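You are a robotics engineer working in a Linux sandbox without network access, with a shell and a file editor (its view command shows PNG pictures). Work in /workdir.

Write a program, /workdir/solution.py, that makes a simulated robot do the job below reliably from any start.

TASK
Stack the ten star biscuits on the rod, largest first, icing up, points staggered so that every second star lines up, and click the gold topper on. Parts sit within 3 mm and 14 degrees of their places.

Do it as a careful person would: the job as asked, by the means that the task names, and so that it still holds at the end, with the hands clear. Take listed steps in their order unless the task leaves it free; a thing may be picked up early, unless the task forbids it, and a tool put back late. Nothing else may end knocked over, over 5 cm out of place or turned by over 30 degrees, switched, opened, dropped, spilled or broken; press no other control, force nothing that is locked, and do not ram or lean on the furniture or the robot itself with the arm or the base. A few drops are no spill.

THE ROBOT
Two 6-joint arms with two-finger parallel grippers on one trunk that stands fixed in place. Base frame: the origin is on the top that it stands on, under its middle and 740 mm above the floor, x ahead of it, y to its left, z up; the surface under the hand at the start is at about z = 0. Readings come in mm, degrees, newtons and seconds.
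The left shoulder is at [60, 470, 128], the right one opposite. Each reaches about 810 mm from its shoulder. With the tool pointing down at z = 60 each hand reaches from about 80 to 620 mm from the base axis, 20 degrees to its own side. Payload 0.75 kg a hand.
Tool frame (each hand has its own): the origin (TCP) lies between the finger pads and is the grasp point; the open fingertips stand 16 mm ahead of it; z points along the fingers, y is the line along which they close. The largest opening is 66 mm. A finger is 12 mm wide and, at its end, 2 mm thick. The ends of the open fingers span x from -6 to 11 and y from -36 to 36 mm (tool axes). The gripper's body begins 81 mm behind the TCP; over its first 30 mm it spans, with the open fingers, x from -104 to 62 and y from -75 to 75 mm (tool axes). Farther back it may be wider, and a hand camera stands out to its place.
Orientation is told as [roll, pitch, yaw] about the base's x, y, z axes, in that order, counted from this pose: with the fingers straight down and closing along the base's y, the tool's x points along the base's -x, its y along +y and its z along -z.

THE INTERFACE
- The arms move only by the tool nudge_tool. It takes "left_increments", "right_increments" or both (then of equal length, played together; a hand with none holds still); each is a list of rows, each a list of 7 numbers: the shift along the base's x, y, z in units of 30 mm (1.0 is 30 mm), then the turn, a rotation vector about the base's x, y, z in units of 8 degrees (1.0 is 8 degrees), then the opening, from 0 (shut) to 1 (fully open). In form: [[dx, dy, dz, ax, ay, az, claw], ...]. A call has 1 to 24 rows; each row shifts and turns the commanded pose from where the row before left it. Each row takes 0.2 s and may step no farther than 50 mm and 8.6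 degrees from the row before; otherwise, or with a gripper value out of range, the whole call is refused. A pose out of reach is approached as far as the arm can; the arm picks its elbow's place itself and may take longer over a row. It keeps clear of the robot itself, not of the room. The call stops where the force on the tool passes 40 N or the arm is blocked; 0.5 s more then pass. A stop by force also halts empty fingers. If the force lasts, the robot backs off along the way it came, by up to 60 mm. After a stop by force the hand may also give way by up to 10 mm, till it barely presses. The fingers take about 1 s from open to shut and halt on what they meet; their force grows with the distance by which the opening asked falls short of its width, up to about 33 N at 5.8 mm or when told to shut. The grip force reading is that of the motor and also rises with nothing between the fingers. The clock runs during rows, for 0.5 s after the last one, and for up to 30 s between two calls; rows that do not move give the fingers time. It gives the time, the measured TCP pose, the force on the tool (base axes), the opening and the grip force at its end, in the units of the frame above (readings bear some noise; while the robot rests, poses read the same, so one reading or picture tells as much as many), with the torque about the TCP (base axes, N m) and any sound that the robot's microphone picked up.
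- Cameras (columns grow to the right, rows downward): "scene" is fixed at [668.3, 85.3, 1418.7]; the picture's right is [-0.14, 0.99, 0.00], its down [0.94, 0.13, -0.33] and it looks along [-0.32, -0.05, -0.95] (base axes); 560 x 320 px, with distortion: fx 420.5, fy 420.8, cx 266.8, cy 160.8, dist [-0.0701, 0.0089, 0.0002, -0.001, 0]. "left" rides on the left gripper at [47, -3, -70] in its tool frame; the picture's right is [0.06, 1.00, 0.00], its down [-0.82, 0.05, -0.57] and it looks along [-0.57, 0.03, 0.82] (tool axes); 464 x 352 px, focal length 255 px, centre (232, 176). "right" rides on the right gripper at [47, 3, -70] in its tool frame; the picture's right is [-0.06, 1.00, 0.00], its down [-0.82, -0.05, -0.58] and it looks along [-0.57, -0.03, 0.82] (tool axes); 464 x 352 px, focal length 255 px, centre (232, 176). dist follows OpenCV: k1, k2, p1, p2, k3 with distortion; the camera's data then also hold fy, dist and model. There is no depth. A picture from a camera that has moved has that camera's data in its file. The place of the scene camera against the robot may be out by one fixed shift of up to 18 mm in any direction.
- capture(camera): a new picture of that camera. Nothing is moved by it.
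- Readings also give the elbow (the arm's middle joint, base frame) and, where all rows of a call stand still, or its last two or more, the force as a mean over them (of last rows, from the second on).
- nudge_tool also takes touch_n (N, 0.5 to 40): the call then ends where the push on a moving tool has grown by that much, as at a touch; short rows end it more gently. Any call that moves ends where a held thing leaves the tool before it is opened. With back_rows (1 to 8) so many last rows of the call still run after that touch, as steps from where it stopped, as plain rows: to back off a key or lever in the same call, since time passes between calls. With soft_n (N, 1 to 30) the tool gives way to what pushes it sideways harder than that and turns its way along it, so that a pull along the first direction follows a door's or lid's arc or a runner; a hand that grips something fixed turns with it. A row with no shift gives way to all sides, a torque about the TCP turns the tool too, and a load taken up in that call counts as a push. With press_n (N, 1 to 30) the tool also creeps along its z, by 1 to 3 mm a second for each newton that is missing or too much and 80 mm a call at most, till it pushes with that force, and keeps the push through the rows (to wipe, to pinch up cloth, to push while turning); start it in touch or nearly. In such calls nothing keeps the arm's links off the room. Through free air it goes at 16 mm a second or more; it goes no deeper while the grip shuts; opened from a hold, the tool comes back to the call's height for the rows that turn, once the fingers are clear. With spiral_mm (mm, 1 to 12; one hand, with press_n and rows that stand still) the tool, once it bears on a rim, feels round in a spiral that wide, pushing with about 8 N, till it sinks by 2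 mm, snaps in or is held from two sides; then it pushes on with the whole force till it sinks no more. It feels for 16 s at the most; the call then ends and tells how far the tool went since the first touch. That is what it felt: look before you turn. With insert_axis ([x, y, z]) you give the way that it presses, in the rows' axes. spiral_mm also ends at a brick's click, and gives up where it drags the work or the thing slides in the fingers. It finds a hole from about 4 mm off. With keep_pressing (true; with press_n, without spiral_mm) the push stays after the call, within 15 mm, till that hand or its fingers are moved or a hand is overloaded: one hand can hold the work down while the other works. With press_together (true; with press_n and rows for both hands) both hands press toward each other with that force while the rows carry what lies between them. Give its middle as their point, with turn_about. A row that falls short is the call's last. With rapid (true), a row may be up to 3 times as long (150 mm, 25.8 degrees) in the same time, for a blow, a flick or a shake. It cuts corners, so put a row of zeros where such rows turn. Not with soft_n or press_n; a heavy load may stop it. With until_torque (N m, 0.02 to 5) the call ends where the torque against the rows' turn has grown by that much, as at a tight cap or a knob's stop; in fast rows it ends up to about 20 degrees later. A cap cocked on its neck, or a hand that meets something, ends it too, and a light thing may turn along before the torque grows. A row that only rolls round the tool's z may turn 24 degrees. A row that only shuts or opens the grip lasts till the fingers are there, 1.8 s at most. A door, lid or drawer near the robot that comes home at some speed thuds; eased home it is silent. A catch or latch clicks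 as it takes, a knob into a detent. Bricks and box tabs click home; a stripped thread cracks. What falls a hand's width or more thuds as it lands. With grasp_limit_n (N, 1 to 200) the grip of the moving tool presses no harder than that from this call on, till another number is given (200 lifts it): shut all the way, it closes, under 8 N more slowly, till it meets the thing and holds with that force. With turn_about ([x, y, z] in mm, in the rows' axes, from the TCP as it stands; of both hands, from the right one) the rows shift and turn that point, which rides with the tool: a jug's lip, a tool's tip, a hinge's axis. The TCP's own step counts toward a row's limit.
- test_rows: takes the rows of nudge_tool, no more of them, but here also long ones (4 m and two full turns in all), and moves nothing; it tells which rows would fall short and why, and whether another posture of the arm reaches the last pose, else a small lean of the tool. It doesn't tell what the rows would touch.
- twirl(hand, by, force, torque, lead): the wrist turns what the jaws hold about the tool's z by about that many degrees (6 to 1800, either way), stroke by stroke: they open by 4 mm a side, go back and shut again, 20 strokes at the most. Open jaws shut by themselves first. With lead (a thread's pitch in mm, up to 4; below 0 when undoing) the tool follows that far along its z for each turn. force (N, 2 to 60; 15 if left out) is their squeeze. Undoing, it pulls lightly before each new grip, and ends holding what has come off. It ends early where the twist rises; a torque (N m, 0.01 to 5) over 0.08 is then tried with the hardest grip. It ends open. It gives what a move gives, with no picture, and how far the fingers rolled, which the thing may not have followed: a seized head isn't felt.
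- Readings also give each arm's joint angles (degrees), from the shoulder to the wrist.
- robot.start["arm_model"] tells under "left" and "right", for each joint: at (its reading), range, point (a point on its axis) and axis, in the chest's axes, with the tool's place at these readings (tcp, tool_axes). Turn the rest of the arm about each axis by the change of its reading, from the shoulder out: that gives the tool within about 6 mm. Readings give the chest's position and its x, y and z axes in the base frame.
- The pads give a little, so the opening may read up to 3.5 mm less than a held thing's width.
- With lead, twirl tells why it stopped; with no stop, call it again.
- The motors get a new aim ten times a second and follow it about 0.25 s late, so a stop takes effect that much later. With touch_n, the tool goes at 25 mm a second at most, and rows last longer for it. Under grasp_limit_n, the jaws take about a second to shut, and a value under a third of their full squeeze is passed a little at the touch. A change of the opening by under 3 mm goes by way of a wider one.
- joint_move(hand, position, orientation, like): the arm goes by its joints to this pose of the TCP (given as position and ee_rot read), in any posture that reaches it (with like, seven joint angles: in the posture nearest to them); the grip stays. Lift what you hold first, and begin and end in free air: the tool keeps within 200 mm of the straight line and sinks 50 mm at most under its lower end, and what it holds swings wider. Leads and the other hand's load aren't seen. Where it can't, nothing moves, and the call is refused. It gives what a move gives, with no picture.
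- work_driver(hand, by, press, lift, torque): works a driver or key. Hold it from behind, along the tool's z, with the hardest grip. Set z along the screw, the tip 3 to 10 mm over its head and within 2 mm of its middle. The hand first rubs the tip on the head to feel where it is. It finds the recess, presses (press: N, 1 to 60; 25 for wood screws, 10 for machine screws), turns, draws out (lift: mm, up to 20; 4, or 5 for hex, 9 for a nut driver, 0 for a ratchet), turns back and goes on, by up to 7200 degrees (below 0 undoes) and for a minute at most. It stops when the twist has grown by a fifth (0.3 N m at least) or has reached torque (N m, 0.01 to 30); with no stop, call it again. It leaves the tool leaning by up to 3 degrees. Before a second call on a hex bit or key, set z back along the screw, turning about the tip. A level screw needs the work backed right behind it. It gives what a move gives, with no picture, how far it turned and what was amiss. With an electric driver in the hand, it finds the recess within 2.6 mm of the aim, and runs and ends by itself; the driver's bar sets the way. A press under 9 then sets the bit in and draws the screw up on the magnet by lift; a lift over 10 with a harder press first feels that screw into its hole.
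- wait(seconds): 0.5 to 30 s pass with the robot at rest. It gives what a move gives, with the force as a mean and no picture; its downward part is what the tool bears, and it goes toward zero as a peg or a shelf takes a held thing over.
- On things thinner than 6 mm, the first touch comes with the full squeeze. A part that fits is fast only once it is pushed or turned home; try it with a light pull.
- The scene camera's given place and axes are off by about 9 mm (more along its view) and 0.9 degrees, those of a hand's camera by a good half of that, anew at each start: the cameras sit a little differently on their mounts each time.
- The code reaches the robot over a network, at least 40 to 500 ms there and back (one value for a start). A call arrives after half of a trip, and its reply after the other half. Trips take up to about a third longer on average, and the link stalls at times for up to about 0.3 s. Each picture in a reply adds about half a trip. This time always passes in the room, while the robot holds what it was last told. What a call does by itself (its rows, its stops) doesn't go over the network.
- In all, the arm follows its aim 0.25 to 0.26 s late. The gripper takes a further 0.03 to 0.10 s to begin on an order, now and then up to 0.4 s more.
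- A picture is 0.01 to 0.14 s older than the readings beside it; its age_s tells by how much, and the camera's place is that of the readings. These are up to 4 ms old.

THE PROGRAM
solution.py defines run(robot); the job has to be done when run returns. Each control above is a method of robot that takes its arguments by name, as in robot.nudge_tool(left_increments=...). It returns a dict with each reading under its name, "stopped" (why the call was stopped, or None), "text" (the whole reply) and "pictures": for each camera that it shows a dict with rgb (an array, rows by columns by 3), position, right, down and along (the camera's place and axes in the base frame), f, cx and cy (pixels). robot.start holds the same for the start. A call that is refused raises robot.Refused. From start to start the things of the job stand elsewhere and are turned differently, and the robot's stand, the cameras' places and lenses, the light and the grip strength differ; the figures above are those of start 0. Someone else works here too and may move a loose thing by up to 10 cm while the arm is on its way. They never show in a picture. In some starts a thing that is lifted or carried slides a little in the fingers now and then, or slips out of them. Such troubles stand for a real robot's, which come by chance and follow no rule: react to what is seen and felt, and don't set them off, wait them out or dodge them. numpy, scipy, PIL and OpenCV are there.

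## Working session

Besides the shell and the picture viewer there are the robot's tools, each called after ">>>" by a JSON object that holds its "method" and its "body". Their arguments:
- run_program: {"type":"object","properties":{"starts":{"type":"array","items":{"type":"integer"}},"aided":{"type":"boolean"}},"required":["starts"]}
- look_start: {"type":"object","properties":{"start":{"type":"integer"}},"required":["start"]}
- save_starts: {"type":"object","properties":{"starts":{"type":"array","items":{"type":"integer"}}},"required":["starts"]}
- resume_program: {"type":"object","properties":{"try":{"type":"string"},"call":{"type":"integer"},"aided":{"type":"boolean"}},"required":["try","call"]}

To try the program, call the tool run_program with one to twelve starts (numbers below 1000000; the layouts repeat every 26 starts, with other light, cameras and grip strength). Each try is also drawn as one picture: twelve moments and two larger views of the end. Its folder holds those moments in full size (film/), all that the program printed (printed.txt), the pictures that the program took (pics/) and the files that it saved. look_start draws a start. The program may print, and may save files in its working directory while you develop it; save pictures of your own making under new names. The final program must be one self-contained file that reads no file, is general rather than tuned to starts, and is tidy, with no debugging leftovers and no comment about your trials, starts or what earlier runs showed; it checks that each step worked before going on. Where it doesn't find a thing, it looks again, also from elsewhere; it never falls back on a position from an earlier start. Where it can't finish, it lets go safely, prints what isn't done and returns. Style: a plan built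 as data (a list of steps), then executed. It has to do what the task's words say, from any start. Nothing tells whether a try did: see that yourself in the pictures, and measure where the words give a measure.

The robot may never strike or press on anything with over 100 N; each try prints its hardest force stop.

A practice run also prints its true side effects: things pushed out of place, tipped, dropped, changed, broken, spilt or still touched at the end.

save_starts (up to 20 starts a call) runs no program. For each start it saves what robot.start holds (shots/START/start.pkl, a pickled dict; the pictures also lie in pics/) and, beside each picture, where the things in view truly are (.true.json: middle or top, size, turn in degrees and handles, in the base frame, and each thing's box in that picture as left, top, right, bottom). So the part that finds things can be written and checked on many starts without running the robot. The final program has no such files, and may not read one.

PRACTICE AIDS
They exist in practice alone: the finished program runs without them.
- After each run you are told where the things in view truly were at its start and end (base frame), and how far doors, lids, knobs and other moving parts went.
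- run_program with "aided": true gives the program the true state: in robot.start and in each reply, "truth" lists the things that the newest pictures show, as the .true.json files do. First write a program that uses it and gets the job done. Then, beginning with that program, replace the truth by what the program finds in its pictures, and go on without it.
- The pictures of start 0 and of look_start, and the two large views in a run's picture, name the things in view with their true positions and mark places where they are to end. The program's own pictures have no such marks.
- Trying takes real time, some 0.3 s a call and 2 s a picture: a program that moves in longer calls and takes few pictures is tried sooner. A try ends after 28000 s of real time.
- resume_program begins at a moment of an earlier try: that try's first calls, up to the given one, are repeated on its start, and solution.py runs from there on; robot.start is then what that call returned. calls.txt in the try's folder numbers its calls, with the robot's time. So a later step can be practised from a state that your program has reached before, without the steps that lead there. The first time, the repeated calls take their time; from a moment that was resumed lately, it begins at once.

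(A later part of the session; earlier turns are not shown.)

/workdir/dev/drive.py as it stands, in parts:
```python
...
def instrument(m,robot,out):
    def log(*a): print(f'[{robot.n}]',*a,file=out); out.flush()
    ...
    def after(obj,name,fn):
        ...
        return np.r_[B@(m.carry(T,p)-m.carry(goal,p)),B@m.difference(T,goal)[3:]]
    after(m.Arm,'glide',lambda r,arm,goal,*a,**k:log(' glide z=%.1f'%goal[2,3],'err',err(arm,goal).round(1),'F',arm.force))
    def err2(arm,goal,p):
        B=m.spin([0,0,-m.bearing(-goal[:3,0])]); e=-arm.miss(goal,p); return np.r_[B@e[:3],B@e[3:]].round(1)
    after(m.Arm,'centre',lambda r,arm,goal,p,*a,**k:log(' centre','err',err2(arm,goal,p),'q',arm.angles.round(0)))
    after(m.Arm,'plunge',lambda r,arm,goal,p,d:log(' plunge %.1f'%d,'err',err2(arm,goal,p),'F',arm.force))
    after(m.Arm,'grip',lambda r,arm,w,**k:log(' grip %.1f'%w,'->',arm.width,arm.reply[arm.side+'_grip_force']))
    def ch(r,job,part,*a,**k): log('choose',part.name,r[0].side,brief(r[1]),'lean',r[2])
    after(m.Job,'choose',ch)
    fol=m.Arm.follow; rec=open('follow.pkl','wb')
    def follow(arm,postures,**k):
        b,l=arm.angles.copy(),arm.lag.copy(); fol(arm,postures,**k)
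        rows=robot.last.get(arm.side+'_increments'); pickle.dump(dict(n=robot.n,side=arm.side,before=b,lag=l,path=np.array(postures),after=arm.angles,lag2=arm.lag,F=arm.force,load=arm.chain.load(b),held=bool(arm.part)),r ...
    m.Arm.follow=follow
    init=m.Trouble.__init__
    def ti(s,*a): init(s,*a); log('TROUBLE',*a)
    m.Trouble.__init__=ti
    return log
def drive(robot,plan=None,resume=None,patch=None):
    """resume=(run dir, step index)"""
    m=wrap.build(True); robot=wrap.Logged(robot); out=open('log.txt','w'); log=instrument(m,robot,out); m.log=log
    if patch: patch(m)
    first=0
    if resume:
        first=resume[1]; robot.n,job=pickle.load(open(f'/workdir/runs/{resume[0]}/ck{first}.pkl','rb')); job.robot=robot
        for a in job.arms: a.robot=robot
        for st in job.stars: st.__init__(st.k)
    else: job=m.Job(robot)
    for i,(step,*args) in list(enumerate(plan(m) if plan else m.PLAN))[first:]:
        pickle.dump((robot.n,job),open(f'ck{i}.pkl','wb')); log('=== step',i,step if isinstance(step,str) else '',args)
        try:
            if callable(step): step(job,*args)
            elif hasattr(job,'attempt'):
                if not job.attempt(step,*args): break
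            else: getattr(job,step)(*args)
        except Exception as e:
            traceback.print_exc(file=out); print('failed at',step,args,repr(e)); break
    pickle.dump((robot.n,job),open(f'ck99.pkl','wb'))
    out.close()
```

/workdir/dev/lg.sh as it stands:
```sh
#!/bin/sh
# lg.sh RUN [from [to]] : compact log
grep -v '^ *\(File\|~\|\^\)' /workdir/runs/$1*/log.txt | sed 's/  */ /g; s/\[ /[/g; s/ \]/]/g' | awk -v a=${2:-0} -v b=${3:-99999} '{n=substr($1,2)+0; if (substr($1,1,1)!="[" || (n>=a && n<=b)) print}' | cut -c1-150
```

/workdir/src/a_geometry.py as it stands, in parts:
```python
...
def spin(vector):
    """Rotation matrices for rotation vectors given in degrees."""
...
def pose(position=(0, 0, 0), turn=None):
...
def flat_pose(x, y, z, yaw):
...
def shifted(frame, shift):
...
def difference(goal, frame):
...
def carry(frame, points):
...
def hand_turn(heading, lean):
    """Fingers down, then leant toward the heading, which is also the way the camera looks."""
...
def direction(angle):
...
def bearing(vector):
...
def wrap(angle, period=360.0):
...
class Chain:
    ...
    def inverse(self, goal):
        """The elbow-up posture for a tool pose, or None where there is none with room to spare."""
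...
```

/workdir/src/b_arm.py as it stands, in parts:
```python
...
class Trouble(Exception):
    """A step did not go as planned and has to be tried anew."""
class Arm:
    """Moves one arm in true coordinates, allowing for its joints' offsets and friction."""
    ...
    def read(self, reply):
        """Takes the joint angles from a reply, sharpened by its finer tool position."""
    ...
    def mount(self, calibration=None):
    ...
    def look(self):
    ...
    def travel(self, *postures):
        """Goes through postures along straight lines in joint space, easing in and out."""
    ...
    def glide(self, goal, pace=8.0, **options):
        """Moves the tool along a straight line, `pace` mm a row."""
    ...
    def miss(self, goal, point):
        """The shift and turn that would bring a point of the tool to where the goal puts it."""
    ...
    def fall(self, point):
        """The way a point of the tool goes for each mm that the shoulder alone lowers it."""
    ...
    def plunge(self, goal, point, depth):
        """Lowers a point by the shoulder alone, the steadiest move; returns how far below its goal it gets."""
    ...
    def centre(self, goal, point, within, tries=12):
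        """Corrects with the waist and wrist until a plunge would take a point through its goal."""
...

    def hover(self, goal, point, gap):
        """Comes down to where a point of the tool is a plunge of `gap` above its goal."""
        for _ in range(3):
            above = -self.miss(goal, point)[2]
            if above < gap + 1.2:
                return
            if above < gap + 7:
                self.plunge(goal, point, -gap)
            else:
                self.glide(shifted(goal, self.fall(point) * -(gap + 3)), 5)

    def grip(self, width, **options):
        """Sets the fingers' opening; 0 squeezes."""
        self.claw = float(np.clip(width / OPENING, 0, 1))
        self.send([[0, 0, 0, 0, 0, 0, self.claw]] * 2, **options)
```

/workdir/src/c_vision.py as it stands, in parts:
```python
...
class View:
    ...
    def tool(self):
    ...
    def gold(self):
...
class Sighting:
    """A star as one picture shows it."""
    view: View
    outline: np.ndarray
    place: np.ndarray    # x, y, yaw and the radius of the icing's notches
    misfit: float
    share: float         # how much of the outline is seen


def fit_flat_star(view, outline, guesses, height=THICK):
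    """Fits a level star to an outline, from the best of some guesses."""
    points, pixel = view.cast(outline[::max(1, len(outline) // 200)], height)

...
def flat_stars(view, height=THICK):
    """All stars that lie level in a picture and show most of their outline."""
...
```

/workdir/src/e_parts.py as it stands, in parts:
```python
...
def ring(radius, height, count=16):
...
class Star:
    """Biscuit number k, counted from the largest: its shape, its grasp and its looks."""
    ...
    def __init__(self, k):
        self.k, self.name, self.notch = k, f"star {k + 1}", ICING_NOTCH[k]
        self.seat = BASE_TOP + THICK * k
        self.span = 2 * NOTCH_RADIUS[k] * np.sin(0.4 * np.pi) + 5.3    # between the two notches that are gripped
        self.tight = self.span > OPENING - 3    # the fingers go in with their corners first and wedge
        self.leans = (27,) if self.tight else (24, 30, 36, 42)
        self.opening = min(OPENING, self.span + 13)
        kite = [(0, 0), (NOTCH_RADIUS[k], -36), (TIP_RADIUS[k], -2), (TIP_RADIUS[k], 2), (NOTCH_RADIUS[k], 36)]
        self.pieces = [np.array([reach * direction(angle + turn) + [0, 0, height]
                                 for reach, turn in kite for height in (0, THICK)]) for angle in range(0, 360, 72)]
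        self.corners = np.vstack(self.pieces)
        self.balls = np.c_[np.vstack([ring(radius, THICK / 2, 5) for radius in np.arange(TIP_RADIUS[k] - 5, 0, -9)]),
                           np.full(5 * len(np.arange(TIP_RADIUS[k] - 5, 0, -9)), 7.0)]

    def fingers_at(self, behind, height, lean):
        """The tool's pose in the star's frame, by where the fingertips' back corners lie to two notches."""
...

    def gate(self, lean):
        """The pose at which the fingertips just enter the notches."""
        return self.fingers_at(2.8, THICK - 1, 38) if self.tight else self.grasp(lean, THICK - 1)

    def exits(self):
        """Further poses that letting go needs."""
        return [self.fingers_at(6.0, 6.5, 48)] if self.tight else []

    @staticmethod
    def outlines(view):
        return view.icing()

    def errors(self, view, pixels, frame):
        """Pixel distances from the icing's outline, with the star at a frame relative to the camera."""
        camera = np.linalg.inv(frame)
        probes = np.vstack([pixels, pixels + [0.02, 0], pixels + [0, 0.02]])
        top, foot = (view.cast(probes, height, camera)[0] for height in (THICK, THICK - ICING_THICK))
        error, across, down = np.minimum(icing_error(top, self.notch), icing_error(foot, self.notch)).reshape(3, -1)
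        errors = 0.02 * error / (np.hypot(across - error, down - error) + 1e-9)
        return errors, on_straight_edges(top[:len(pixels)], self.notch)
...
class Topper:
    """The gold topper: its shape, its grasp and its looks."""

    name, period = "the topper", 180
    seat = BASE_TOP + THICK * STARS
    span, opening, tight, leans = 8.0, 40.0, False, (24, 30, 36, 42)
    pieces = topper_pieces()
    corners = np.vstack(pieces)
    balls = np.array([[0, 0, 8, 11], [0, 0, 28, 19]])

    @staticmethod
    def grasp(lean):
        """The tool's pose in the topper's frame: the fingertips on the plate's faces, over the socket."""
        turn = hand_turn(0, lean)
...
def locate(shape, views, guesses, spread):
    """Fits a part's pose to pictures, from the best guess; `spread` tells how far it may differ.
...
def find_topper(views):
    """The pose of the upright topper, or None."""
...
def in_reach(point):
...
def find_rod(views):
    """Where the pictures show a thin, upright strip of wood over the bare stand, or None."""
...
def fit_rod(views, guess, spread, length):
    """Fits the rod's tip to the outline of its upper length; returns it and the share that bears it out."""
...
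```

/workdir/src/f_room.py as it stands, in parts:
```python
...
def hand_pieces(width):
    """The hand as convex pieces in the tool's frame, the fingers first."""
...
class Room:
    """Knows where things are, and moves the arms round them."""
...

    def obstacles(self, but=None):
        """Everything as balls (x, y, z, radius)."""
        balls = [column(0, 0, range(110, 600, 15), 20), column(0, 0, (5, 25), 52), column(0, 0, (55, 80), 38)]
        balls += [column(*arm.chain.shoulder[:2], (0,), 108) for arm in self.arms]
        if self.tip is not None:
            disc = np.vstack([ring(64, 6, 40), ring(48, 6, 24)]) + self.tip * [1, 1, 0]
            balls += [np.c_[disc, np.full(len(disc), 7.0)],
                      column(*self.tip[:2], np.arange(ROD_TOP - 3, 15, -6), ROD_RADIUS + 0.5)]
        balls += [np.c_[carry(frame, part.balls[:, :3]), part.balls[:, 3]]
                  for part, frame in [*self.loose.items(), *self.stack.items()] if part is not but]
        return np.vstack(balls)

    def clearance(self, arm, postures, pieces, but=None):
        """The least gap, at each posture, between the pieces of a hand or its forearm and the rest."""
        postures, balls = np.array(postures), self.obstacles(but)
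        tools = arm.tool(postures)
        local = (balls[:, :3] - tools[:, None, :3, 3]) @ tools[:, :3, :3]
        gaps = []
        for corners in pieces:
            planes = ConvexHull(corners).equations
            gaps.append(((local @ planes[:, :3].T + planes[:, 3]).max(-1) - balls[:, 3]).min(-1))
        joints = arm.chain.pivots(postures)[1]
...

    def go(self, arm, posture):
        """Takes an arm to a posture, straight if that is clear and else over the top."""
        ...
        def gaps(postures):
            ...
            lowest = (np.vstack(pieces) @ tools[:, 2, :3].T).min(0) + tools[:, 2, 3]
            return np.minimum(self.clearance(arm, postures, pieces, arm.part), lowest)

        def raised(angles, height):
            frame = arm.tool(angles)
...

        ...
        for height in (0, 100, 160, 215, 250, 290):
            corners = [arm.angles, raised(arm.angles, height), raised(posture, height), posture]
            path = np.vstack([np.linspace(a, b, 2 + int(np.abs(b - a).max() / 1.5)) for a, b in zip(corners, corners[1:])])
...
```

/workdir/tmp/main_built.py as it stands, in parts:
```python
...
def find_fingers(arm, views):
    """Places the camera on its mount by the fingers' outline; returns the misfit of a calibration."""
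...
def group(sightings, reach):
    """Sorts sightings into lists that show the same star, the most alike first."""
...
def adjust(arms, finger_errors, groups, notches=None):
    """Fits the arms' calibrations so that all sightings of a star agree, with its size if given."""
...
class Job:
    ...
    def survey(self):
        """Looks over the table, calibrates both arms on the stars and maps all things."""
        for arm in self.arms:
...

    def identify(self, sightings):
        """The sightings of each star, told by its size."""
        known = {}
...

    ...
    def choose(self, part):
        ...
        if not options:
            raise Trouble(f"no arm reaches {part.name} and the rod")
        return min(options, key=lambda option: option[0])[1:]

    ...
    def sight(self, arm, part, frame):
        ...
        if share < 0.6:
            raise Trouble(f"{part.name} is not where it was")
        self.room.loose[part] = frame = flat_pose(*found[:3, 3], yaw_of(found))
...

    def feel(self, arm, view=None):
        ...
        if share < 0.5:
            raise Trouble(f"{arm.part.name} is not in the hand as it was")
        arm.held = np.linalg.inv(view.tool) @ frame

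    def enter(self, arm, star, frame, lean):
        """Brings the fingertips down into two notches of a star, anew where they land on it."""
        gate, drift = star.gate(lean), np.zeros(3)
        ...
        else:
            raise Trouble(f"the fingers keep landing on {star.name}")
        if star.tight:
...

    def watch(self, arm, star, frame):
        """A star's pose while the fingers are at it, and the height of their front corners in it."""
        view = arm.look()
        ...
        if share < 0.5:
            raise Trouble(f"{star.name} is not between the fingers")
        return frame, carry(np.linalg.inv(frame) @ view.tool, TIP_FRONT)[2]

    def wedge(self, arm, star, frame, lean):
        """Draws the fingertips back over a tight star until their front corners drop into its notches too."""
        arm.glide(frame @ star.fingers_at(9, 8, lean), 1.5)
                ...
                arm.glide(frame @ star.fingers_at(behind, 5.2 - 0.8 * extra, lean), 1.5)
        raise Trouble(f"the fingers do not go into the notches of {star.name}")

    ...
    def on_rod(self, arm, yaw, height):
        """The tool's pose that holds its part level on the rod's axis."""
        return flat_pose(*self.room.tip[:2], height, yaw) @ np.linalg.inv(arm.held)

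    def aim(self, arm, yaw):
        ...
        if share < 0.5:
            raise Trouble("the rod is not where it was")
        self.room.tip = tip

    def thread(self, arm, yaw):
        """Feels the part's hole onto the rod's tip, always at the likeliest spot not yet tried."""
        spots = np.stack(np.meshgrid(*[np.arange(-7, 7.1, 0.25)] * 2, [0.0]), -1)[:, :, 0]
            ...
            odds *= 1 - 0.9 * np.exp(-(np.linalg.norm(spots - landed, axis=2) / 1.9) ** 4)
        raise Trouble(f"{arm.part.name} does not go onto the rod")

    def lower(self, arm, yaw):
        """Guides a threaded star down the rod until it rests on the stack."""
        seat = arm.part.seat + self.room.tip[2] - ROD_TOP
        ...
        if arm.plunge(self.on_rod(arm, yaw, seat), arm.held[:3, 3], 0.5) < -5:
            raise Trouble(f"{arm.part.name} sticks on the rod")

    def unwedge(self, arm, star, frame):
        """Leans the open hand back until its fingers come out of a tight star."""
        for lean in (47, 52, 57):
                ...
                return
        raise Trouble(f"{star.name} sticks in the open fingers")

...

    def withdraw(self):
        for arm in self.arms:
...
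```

```bash
cd /workdir
python - <<'E'
def sub(f,a,b):
    s=open(f).read(); assert a in s,(f,a); open(f,'w').write(s.replace(a,b))
s=open('src/b_arm.py').read()
a=s.index('    def hover(self'); b=s.index('    def grip(self')
s=s[:a]+'''    def poise(self, goal, point, gap):
        """Glides to where a point of the tool is a plunge of `gap` above its goal."""
        self.glide(shifted(goal, self.fall(point) * -gap))

'''+s[b:]
open('src/b_arm.py','w').write(s)
sub('src/e_parts.py','''        self.leans = (27,) if self.tight else (24, 30, 36, 42)
''','''        self.leans = (27,) if self.tight else (30, 24, 36, 42) if k < 5 else (24, 18, 30, 12, 36, 42)    # the best first
''')
sub('src/e_parts.py','''    @staticmethod
    def outlines(view):
        return view.gold()
''','''    def gate(self, lean):
        return shifted(self.grasp(lean), [0, 0, 20])

    @staticmethod
    def exits():
        return []

    @staticmethod
    def outlines(view):
        return view.gold()
''')
sub('src/e_parts.py','8.0, 40.0, False, (24, 30, 36, 42)','8.0, 40.0, False, (12, 0, 24, 36)')
E
cat > src/g_job.py <<'E'


# ---------------------------------------------------------------- the job

# Azimuth, radius and height of the tool from its shoulder, then its swivel, lean and side tilt.
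SURVEY = [(-5, 200, 280, 20, -15, 0), (-5, 190, 290, -35, -15, -15), (25, 410, 300, 35, -15, 15),
          (35, 430, 240, -35, 20, 0), (40, 440, 300, -35, -10, -15), (45, 560, 220, 0, 25, 0),
          (40, 450, 230, 35, 20, 0), (80, 280, 230, 20, -25, -15), (85, 260, 250, -35, -20, 15),
          (85, 200, 310, -20, 20, 0), (80, 230, 290, -35, -20, -15), (35, 200, 310, 35, -20, 15)]
PARKED = (0, 260, 250, 0, 0, 0)
SQUEEZE = 200.0
HOLE_BEYOND = 1.0    # a held part's hole lies this much farther from the camera than its outline suggests
TRIES = 8


def polar_posture(arm, azimuth, radius, height, swivel, lean, tilt):
    sense = arm.chain.sense
    position = arm.chain.shoulder * [1, 1, 0] + radius * direction(sense * azimuth) + [0, 0, height]
    return arm.chain.inverse(pose(position, hand_turn(sense * (azimuth + swivel), lean) @ spin([sense * tilt, 0, 0])))


def turned(frame, angle):
    return frame @ flat_pose(0, 0, 0, angle)


def raised(frame, height):
    return shifted(frame, [0, 0, height])


def yaw_of(frame):
    return bearing(frame[:3, 0])


def levelled(frame):
    return flat_pose(*frame[:3, 3], yaw_of(frame))


def around(frame, reach=4):
    """Guesses on a small grid round a pose."""
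    return [shifted(frame, [dx, dy, 0]) for dx, dy in product((0, -reach, reach), repeat=2)]


def strain(postures):
    """How awkward postures are: a stretched elbow, a straight or twisted wrist."""
    postures = np.array(postures)
    return ((np.maximum(0, 50 - postures[:, 2].min()) / 12) ** 2 + (np.maximum(0, 35 - postures[:, 4].min()) / 12) ** 2
            + (np.abs(postures[:, 5]).max() / 60) ** 2)


class Job:
    def __init__(self, robot):
        self.robot = robot
        self.arms = [Arm(robot, side) for side in ("left", "right")]
        self.room = Room(self.arms)
        self.stars = [Star(k) for k in range(STARS)]
        self.topper = Topper()
        self.last_seen = {}    # where each part was before it went missing
        self.vacated = []      # places on the table from which parts were taken

    # -------- looking

    def park(self, arm):
        posture = polar_posture(arm, *PARKED)
        if np.abs(arm.angles - posture).max() > 5:
            self.room.go(arm, posture)

    def make_way(self, arm):
        for other in self.arms:
            if other is not arm:
                self.park(other)

    def sweep(self, arm):
        views = []
        for place in SURVEY:
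            arm.travel(polar_posture(arm, *place))
            views.append(arm.look())
        self.park(arm)
        return views

    def survey(self):
        """Looks over the table, calibrates both arms on the stars and maps all things."""
        for arm in self.arms:
            self.park(arm)
        sweeps = [self.sweep(arm) for arm in self.arms]
        fingers = [find_fingers(arm, views) for arm, views in zip(self.arms, sweeps)]
        seen = [[star for view in views for star in flat_stars(view)] for views in sweeps]
        for arm, errors, sightings in zip(self.arms, fingers, seen):
            for reach in (55, 30):
                adjust([arm], [errors], group(sightings, reach))
        adjust(self.arms, fingers, group(sum(seen, []), 60))
        known = self.identify(sum(seen, []))
        adjust(self.arms, fingers, list(known.values()), [star.notch for star in known])
        views = sum(sweeps, [])
        for star, sightings in known.items():
            self.room.loose[star] = max(sightings, key=lambda s: s.share - s.misfit).frame
        self.room.tip = find_rod(views)
        topper = find_topper(views)
        if topper is not None:
            self.room.loose[self.topper] = topper

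    def star_of(self, size):
        """The star whose icing has notches of this radius, or None."""
        star = min(self.stars, key=lambda s: abs(s.notch - size))
        return star if abs(star.notch - size) < 0.9 else None

    def identify(self, sightings):
        """The sightings of each star, told by its size."""
        known = {}
        for members in sorted(group(sightings, 20), key=len, reverse=True):
            star, place = self.star_of(np.median([sighting.place[3] for sighting in members])), members[0].place
            if star and star not in known and in_reach(place) and all(
                    np.linalg.norm(place[:2] - other[0].place[:2]) > 30 for other in known.values()):
                known[star] = members
        return known

    def outlooks(self, point):
        """Pictures from all over the table, beginning with those that show a point best."""
        def aside(option):
            arm, posture = option
            spot = carry(np.linalg.inv(arm.tool(posture) @ arm.mount()), point)
            return np.linalg.norm(spot - spot[2] * np.array([0, -0.2, 1])) + 0.5 * abs(spot[2])

        for change in ([0, 0, 0, 0, 0, 0], [8, 0, 0, -10, 0, 0]):
            options = [(arm, polar_posture(arm, *np.add(place, change))) for arm in self.arms for place in SURVEY]
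            for arm, posture in sorted([option for option in options if option[1] is not None], key=aside):
                self.make_way(arm)
                self.room.go(arm, posture)
                yield arm.look()

    def on_stack(self, view, star):
        """The pose of a star if a picture shows it at its place on the rod, else None."""
        guesses = [flat_pose(*self.room.tip[:2], star.seat, yaw) for yaw in range(0, 72, 6)]
        frame, share = locate(star, [view], guesses, [3, 3, 3, 2, 2, 8])
        return frame if share > 0.6 and np.linalg.norm(frame[:3, 3] - guesses[0][:3, 3]) < 6 else None

    def find(self, part):
        """Looks for a part that has gone missing, and notes all stars that show on the way."""
        views = []
        for view in self.outlooks(self.last_seen.get(part, self.room.tip * [1, 1, 0])):
            views.append(view)
            for sighting in flat_stars(view):
                star = self.star_of(sighting.place[3])
                if star and star not in self.room.stack and in_reach(sighting.place):
                    self.room.loose[star] = sighting.frame
            if part is self.topper:
                frame, places = find_topper(views), self.room.loose
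            else:
                frame, places = self.on_stack(view, part), self.room.stack
            if frame is not None:
                places[part] = frame
            if part in self.room.loose or part in self.room.stack:
                return
        raise Trouble(f"{part.name} is nowhere to be seen")

    # -------- planning

    def ways(self, arm, part, frames, tools):
        """Those of a part's frames, the best first and with their cost, at which the hand can take all poses."""
        pieces = hand_pieces(part.opening)
        found = []
        for frame in frames:
            postures = [arm.posture(frame @ tool) for tool in tools]
            if all(posture is not None for posture in postures):
                gap = self.room.clearance(arm, postures, pieces, [part, *self.room.stack]).min()
                if gap > 0.5:
                    found.append((strain(postures) + (np.maximum(0, 12 - gap) / 4) ** 2, frame))
        return sorted(found, key=lambda way: way[0])

    def right_yaw(self, star):
        """A star's turn on the rod that staggers it against those below."""
        turns = [np.exp(5j * np.radians(yaw_of(self.room.stack[below]) + 36 * (star.k - below.k)))
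                 for below in self.stars[:star.k]]
        return np.angle(sum(turns), deg=True) / 5

    def ways_on(self, arm, part, grasp, yaws=None):
        """The ways in which an arm can bring a part down the rod to its seat."""
        if yaws is None:
            free = part is self.topper or part.k == 0
            yaws = range(0, 360, 15) if free else self.right_yaw(part) + np.arange(0, 360, 72)
        seats = [flat_pose(*self.room.tip[:2], part.seat, yaw) for yaw in yaws]
        tools = [raised(grasp, height) for height in np.linspace(0, ROD_TOP + 25 - part.seat, 4)]
        return self.ways(arm, part, seats, tools + part.exits())

    def choose(self, part, place):
        """The arm, the part's frame and the lean with which the part is best taken to the rod."""
        frames = [turned(place, angle) for angle in range(0, 360, part.period)]
        options = []
        for arm, lean in product(self.arms, part.leans):
            grasp = part.grasp(lean)
            tools = [raised(tool, height) for tool in (grasp, part.gate(lean)) for height in (0, 45)]
            picks = self.ways(arm, part, frames, tools)
            if picks:
                puts = self.ways_on(arm, part, grasp)
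                cost = picks[0][0] + (puts[0][0] if puts else 1000) + ((lean - part.leans[0]) / 8) ** 2
                options.append((cost, arm, picks[0][1], lean))
        if not options:
            raise Trouble(f"no arm reaches {part.name}")
        return min(options, key=lambda option: option[0])[1:]

    # -------- picking

    def sight(self, arm, part, frame):
        """The pose of a part that lies level, from a new picture."""
        found, share = locate(part, [arm.look()], around(frame), [6, 6, 1.0, 0.4, 0.4, 10])
        if share < 0.6:
            self.lose(part, frame)
            raise Trouble(f"{part.name} is not where it was")
        return levelled(found)

    def lose(self, part, frame):
        self.last_seen[part] = frame[:3, 3] * [1, 1, 0]
        self.room.loose.pop(part, None)
        self.room.stack.pop(part, None)

    def feel(self, arm, view=None):
        """Measures how the hand holds its part; returns the part's pose."""
        view = view or arm.look()
        frame, share = locate(arm.part, [view], [view.tool @ arm.held], [3, 3, 3, 5, 5, 5])
        if share < 0.75:
            guesses = [view.tool @ arm.held @ pose([0, 0, up], spin([roll, pitch, 0]))
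                       for up in range(-8, 9, 2) for roll in (-5, 0, 5) for pitch in range(-24, 25, 6)]
            frame, share = max((frame, share), locate(arm.part, [view], guesses, [4, 4, 4, 8, 8, 8]),
                               key=lambda fit: fit[1])
        if share < 0.5:
            raise Trouble(f"{arm.part.name} is not in the hand as it was")
        arm.held = np.linalg.inv(view.tool) @ frame
        return frame

    def watch(self, arm, star, frame):
        """A star's pose while the fingers are at it, and the height of their front corners in it."""
        view = arm.look()
        frame, share = locate(star, [view], around(frame), [3, 3, 3, 5, 5, 5])
        if share < 0.5:
            raise Trouble(f"{star.name} is not between the fingers")
        return frame, carry(np.linalg.inv(frame) @ view.tool, TIP_FRONT)[2]

    def enter(self, arm, star, frame, lean):
        """Brings the fingertips down into two notches of a star, anew where they land on it."""
        gate, drift = star.gate(lean), np.zeros(3)
        for _ in range(10):
            arm.poise(frame @ gate, TIP_BACK, 13)
            frame = self.sight(arm, star, frame)
            arm.plunge(frame @ gate, TIP_BACK, -4.5)
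            if star.k < 2:
                frame = self.sight(arm, star, frame)
            arm.centre(shifted(frame @ gate, -drift), TIP_BACK, max(0.5, (star.opening - star.span) / 7))
            if any(arm.plunge(frame @ gate, TIP_BACK, 3.0) > 1.5 for _ in range(2)):
                return frame
            drift += arm.miss(frame @ gate, TIP_BACK)[:3] * [-0.4, -0.4, 0]
        raise Trouble(f"the fingers keep landing on {star.name}")

    def wedge(self, arm, star, frame, lean):
        """Draws the fingertips back over a tight star until their front corners drop into its notches too."""
        arm.glide(frame @ star.fingers_at(9, 8, lean), 1.5)
        for extra in range(5):
            frame, height = self.watch(arm, star, frame)
            frame = levelled(frame)
            if height < THICK - 1.3:
                return frame
            for behind in (9, 13 + 1.5 * extra):
                arm.glide(frame @ star.fingers_at(behind, 5.0 - 0.8 * extra, lean), 1.5)
        raise Trouble(f"the fingers do not go into the notches of {star.name}")

    def pick(self, part):
        """Takes a part from the table, or off the rod, and returns the arm that holds it."""
        place = {**self.room.loose, **self.room.stack}[part]
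        arm, frame, lean = self.choose(part, place)
        self.make_way(arm)
        arm.claw = 1.0
        self.room.go(arm, arm.posture(raised(frame @ part.gate(lean), 45)))
        frame = self.sight(arm, part, frame)
        arm.claw = part.opening / OPENING
        if part is self.topper:
            arm.glide(frame @ part.gate(lean))
            frame = self.sight(arm, part, frame)
        else:
            frame = self.enter(arm, part, frame, lean)
        if part.tight:
            frame = self.wedge(arm, part, frame, lean)
        else:
            arm.glide(raised(frame @ part.grasp(lean), 1.5), 2.5)
            arm.plunge(frame @ part.grasp(lean), TIP_BACK, 0)
        arm.grip(0, grasp_limit_n=SQUEEZE)
        arm.part, arm.held = part, np.linalg.inv(arm.tool()) @ frame
        if part in self.room.loose:
            self.vacated.append(frame[:2, 3])
        self.lose(part, frame)
        self.lift(arm)
        self.feel(arm)
        return arm

    def lift(self, arm):
        """Raises a held part clear of the table, or of the rod if it is on it."""
        x, y, height = (arm.tool() @ arm.held)[:3, 3]
        top = ROD_TOP + 17 if np.hypot(*(self.room.tip[:2] - [x, y])) < 10 else 45
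        if top > height + 3:
            arm.glide(raised(arm.tool(), top - height), 6)

    # -------- letting go

    def unwedge(self, arm, star, frame):
        """Leans the open hand back until its fingers come out of a tight star."""
        for lean in (47, 52, 57):
            arm.glide(frame @ star.fingers_at(6.0, 5.8, lean), 1.5)
            arm.glide(frame @ star.fingers_at(2.5, 9, lean), 1.5)
            arm.glide(frame @ star.fingers_at(3.0, 19, lean), 3)
            found, share = locate(star, [arm.look()], [raised(frame, up) for up in range(0, 16, 3)], [3, 3, 3, 5, 5, 5])
            if share > 0.5 and found[2, 3] < frame[2, 3] + 5:
                return
        raise Trouble(f"{star.name} sticks in the open fingers")

    def back_off(self, arm):
        arm.glide(raised(arm.tool(), 16), 4)
        arm.glide(arm.tool() @ pose([0, 0, -45]))

    def let_go(self, arm, places):
        """Opens the fingers, notes where the part is left and draws the hand clear."""
        part, frame = arm.part, levelled(arm.tool() @ arm.held)
        arm.grip(part.opening)
        if part.tight:
            self.unwedge(arm, part, frame)
        arm.part, places[part] = None, frame
        self.back_off(arm)

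    def set_down(self, arm):
        """Puts the held part on a free place of the table."""
        part, grasp = arm.part, np.linalg.inv(arm.held)
        balls = self.room.obstacles()
        spots = [spot + shift for spot in self.vacated for shift in product((0, -25, 25), repeat=2)]
        radius = np.linalg.norm(part.corners[:, :2], axis=1).max()
        frames = [flat_pose(*spot, 0, yaw) for spot in spots for yaw in range(0, 360, 30)
                  if (np.linalg.norm(balls[:, :2] - spot, axis=1) - balls[:, 3]).min() > radius + 10]
        ways = self.ways(arm, part, frames, [grasp, raised(grasp, 45)] + part.exits())
        if not ways:
            raise Trouble(f"there is no place to put {part.name} down")
        frame = ways[0][1]
        self.room.go(arm, arm.posture(raised(frame @ grasp, 45)))
        self.feel(arm)
        goal = frame @ np.linalg.inv(arm.held)
        arm.poise(goal, arm.held[:3, 3], 8)
        arm.plunge(goal, arm.held[:3, 3], 1.0)
        self.let_go(arm, self.room.loose)

    # -------- stacking

    def on_rod(self, arm, yaw, height):
        """The tool's pose that holds its part level on the rod's axis."""
        return flat_pose(*self.room.tip[:2], height, yaw) @ pose([-HOLE_BEYOND, 0, 0]) @ np.linalg.inv(arm.held)

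    def viewpoint(self, arm, yaw, side):
        """A posture to one side of the rod from which its tip shows past the part in the hand."""
        lens = np.linalg.inv(arm.mount())
        pieces = [carry(lens @ arm.held, piece) for piece in arm.part.pieces]
        covers = [ConvexHull(piece[:, :2] / piece[:, 2:]).equations for piece in pieces]
        options = product(range(40, 120, 5), range(-40, 31, 5), range(0, 41, 10))
        for height, ahead, inward in sorted(options, key=lambda o: o[0] + abs(o[1] + 5) + 2 * o[2]):
            goal = shifted(self.on_rod(arm, yaw, ROD_TOP + height), spin([0, 0, yaw]) @ [ahead, 32 * side, 0])
            goal = shifted(goal, -inward * direction(bearing(goal[:3, 3] - arm.chain.shoulder)))
            tip = carry(lens @ np.linalg.inv(goal), self.room.tip)
            if tip[1] / tip[2] > -0.56 and all((cover @ (tip / tip[2])).max() > 0.07 for cover in covers):
                posture = arm.posture(goal)
                if posture is not None:
                    return posture
        raise Trouble(f"the {arm.side} camera gets no view of the rod")

    def aim(self, arm, yaw):
        """Looks at the rod's tip from both sides."""
        views = []
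        for side in (-1, 1):
            self.room.go(arm, self.viewpoint(arm, yaw, side))
            views.append(arm.look())
            self.feel(arm, views[-1])
        tip, share = fit_rod(views, self.room.tip, [4, 4, 2], min(70, ROD_TOP - arm.part.seat - 4))
        if share < 0.5:
            raise Trouble("the rod is not where it was")
        self.room.tip = tip

    def probe(self, arm, goal):
        """Lowers the part onto the rod's tip by small steps; False as soon as it tips up or stops."""
        hole, before = arm.held[:3, 3], arm.held
        for depth in (2.5, 4.5, 9.0):
            arm.plunge(goal, hole, depth)
            reached = self.room.tip[2] - self.feel(arm)[2, 3]
            tipped = np.linalg.norm(difference(arm.held, before)[3:])
            if reached > 3.5:
                return True
            if tipped > 2.5 or reached < depth - 3.5:
                break
        return False

    def thread(self, arm, yaw):
        """Feels the part's hole onto the rod's tip, always at the likeliest spot not yet tried."""
        spots = np.array(list(product(np.arange(-7, 7.1, 0.25), np.arange(-7, 7.1, 0.25), [0])))
        odds = (1 + (spots[:, 0] / 3) ** 2 + (spots[:, 1] / 2) ** 2) ** -3
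        turn, top = spin([0, 0, yaw]), self.room.tip[2]
        for _ in range(12):
            if not self.ways_on(arm, arm.part, np.linalg.inv(arm.held), [yaw]):
                break
            spot = spots[ndimage.gaussian_filter(odds.reshape(57, 57), 4).argmax()]
            arm.poise(shifted(self.on_rod(arm, yaw, top), turn @ spot), arm.held[:3, 3], 15)
            self.feel(arm)
            goal, hole = shifted(self.on_rod(arm, yaw, top), turn @ spot), arm.held[:3, 3]
            arm.plunge(goal, hole, -5.5)
            arm.centre(goal, hole, 0.6)
            if self.probe(arm, goal):
                return
            landed = spot - turn.T @ arm.miss(goal, hole)[:3] * [1, 1, 0]
            odds *= 1 - 0.9 * np.exp(-(np.linalg.norm(spots - landed, axis=1) / 1.9) ** 4)
            arm.glide(raised(arm.tool(), 10))
        raise Trouble(f"{arm.part.name} does not go onto the rod")

    def lower(self, arm, yaw):
        """Guides a threaded star down the rod until it rests on the stack."""
        if not self.ways_on(arm, arm.part, np.linalg.inv(arm.held), [yaw]):
            raise Trouble(f"{arm.part.name} has shifted in the fingers")
        seat = arm.part.seat + self.room.tip[2] - ROD_TOP
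        height = (arm.tool() @ arm.held)[2, 3]
        for height in np.linspace(height, seat + 5, 2 + int(max(0, height - seat) / 45))[1:]:
            arm.glide(self.on_rod(arm, yaw, height), 5)
            self.feel(arm)
        if arm.plunge(self.on_rod(arm, yaw, seat), arm.held[:3, 3], 0.0) < -5:
            raise Trouble(f"{arm.part.name} sticks on the rod")

    def fetch(self, part):
        """Brings a part onto the rod's tip; returns the arm that holds it and the part's turn."""
        arm = next((arm for arm in self.arms if arm.part), None) or self.pick(part)
        ways = self.ways_on(arm, part, np.linalg.inv(arm.held))
        if not ways:
            self.set_down(arm)
            raise Trouble(f"{part.name} has to be gripped anew")
        yaw = yaw_of(ways[0][1])
        self.make_way(arm)
        self.aim(arm, yaw)
        self.thread(arm, yaw)
        return arm, yaw

    def missing(self, part):
        return part not in {*self.room.loose, *self.room.stack, *(arm.part for arm in self.arms)}

    def stack(self, k):
        """Puts a star on the rod and checks that it lies there as it should."""
        star = self.stars[k]
        if self.missing(star):
            self.find(star)
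        if star not in self.room.stack or not self.sits(star):
            arm, yaw = self.fetch(star)
            self.lower(arm, yaw)
            self.let_go(arm, self.room.stack)
            frame = self.on_stack(arm.look(), star)
            if frame is None:
                self.lose(star, self.room.stack[star])
                raise Trouble(f"{star.name} does not show on the stack")
            self.room.stack[star] = frame
        if not self.sits(star):
            raise Trouble(f"{star.name} is not staggered")

    def sits(self, star):
        return star.k == 0 or abs(wrap(yaw_of(self.room.stack[star]) - self.right_yaw(star), 72)) < 7

    def crown(self):
        if self.missing(self.topper):
            self.find(self.topper)
        arm, yaw = self.fetch(self.topper)

    def withdraw(self):
        for arm in self.arms:
            self.park(arm)

    # -------- getting over troubles

    def holds(self, arm):
        """Whether the part is still between the fingers."""
        arm.grip(0)
        if arm.width < arm.part.span * 0.7 - 4:
            return False
        try:
            self.feel(arm)
        except Trouble:
            return False
        return True

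    def recover(self):
        """Takes stock of the hands and brings them into free air."""
        for arm in self.arms:
            if arm.part and self.holds(arm):
                self.lift(arm)
                continue
            if arm.part:
                self.lose(arm.part, arm.tool() @ arm.held)
                arm.grip(arm.part.opening)
                arm.part = None
            if arm.tool()[2, 3] < ROD_TOP + 45:
                self.back_off(arm)

    def attempt(self, step, *arguments):
        """Does a step of the plan, anew after each trouble; returns whether it is done."""
        for count in range(TRIES):
            try:
                if count:
                    self.recover()
                getattr(self, step)(*arguments)
                return True
            except (Trouble, self.robot.Refused) as trouble:
                print(f"{step}: {trouble}")
        return False


PLAN = [("survey",), *[("stack", k) for k in range(STARS)], ("crown",), ("withdraw",)]


def run(robot):
    job = Job(robot)
    for step, *arguments in PLAN:
        if not job.attempt(step, *arguments):
            return
E
python - <<'E'
def sub(f,a,b):
    s=open(f).read(); assert a in s,(f,a); open(f,'w').write(s.replace(a,b))
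sub('src/c_vision.py','''    share: float         # how much of the outline is seen
''','''    share: float         # how much of the outline is seen

    @property
    def frame(self):
        return flat_pose(*self.place[:2], 0, self.place[2])
''')
sub('src/f_room.py','def obstacles(self, but=None):','def obstacles(self, but=()):')
sub('src/f_room.py','if part is not but]','if part not in but]')
sub('src/f_room.py','def clearance(self, arm, postures, pieces, but=None):','def clearance(self, arm, postures, pieces, but=()):')
sub('src/f_room.py','self.clearance(arm, postures, pieces, arm.part)','self.clearance(arm, postures, pieces)')
sub('src/f_room.py','ring(64, 6, 40), ring(48, 6, 24)','ring(59, 11, 40), ring(42, 11, 24)')
sub('src/f_room.py','np.full(len(disc), 7.0)','np.full(len(disc), 12.0)')
sub('src/f_room.py','def raised(angles, height):','def above(angles, height):')
sub('src/f_room.py','raised(arm.angles, height), raised(posture, height)','above(arm.angles, height), above(posture, height)')
sub('dev/drive.py',"        for st in job.stars: st.__init__(st.k)\n","        for st in job.stars: st.__init__(st.k)\n        for key,val in vars(m.Job(robot)).items(): vars(job).setdefault(key,val)\n")
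sub('dev/drive.py',"    after(m.Job,'choose',ch)\n","    after(m.Job,'choose',ch)\n    after(m.Job,'probe',lambda r,job,arm,g:log('PROBE',arm.part.name,arm.side,r))\n")
E
cat > solution.py <<'E'
import sys; sys.path.insert(0,'/workdir/dev')
import drive
def run(robot): drive.drive(robot,lambda m:m.PLAN[:11],('010_start1',1),patch=lambda m:setattr(m,'TRIES',3))
E
```

```text
(no output)
```

>>> {"method": "resume_program", "body": {"try": "010_start1", "call": 52}}

```text
start 1: the program crashed; ended at 93 s after 0 calls; force stops 0; side effects: none; picture: runs/031_start1/film.png
truly, at the start (base frame, mm): biscuit tree stand middle [263.0, 5.0, 77.0], turned 15.0 degrees; iced star biscuit middle [304.0, -345.0, 6.0], turned 157.0 degrees; iced star biscuit middle [212.0, 190.0, 6.0], turned -32.0 degrees; iced star biscuit middle [488.0, 380.0, 6.0], turned 16.0 degrees; iced star biscuit middle [490.0, -117.0, 6.0], turned 128.0 degrees; iced star biscuit middle [289.0, 383.0, 6.0], turned -109.0 degrees; iced star biscuit middle [101.0, -31.0, 6.0], turned 10.0 degrees; iced star biscuit middle [447.0, 87.0, 6.0], turned 127.0 degrees; iced star biscuit middle [170.0, -178.0, 6.0], turned 68.0 degrees; iced star biscuit middle [430.0, 272.0, 6.0], turned -100.0 degrees; iced star biscuit middle [344.0, 244.0, 6.0], turned 4.0 degrees; star topper middle [-30.0, 93.0, 23.0], turned -89.0 degrees
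truly, at the end (base frame, mm): biscuit tree stand middle [263.0, 5.0, 77.0], turned 15.0 degrees; iced star biscuit middle [304.0, -345.0, 6.0], turned 157.0 degrees; iced star biscuit middle [212.0, 190.0, 6.0], turned -32.0 degrees; iced star biscuit middle [488.0, 380.0, 6.0], turned 16.0 degrees; iced star biscuit middle [490.0, -117.0, 6.0], turned 128.0 degrees; iced star biscuit middle [289.0, 383.0, 6.0], turned -109.0 degrees; iced star biscuit middle [101.0, -31.0, 6.0], turned 10.0 degrees; iced star biscuit middle [447.0, 87.0, 6.0], turned 127.0 degrees; iced star biscuit middle [170.0, -178.0, 6.0], turned 68.0 degrees; iced star biscuit middle [430.0, 272.0, 6.0], turned -100.0 degrees; iced star biscuit middle [344.0, 244.0, 6.0], turned 4.0 degrees; star topper middle [-30.0, 93.0, 23.0], turned -89.0 degrees
Traceback (most recent call last):
  File "solution.py", line 3, in run
    def run(robot): drive.drive(robot,lambda m:m.PLAN[:11],('010_start1',1),patch=lambda m:setattr(m,'TRIES',3))
                    ~~~~~~~~~~~^^^^^^^^^^^^^^^^^^^^^^^^^^^^^^^^^^^^^^^^^^^^^^^^^^^^^^^^^^^^^^^^^^^^^^^^^^^^^^^^^
  File "/workdir/dev/drive.py", line 53, in drive
    for key,val in vars(m.Job(robot)).items(): vars(job).setdefault(key,val)
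                        ~~~~~^^^^^^^
  File "/workdir/runs/031_start1/main_built.py", line 1010, in __init__
    self.arms = [Arm(robot, side) for side in ("left", "right")]
                 ~~~^^^^^^^^^^^^^
  File "/workdir/runs/031_start1/main_built.py", line 211, in __init__
    self.lens = camera_pose(start["pictures"][side])
                            ~~~~~~~~~~~~~~~~~^^^^^^
KeyError: 'left'
```

```bash
cd /workdir; dev/lg.sh 031 | grep -E 'PROBE|TROUB|Error|rod|grip 0|choose|==='
```

```text
(no output)
```

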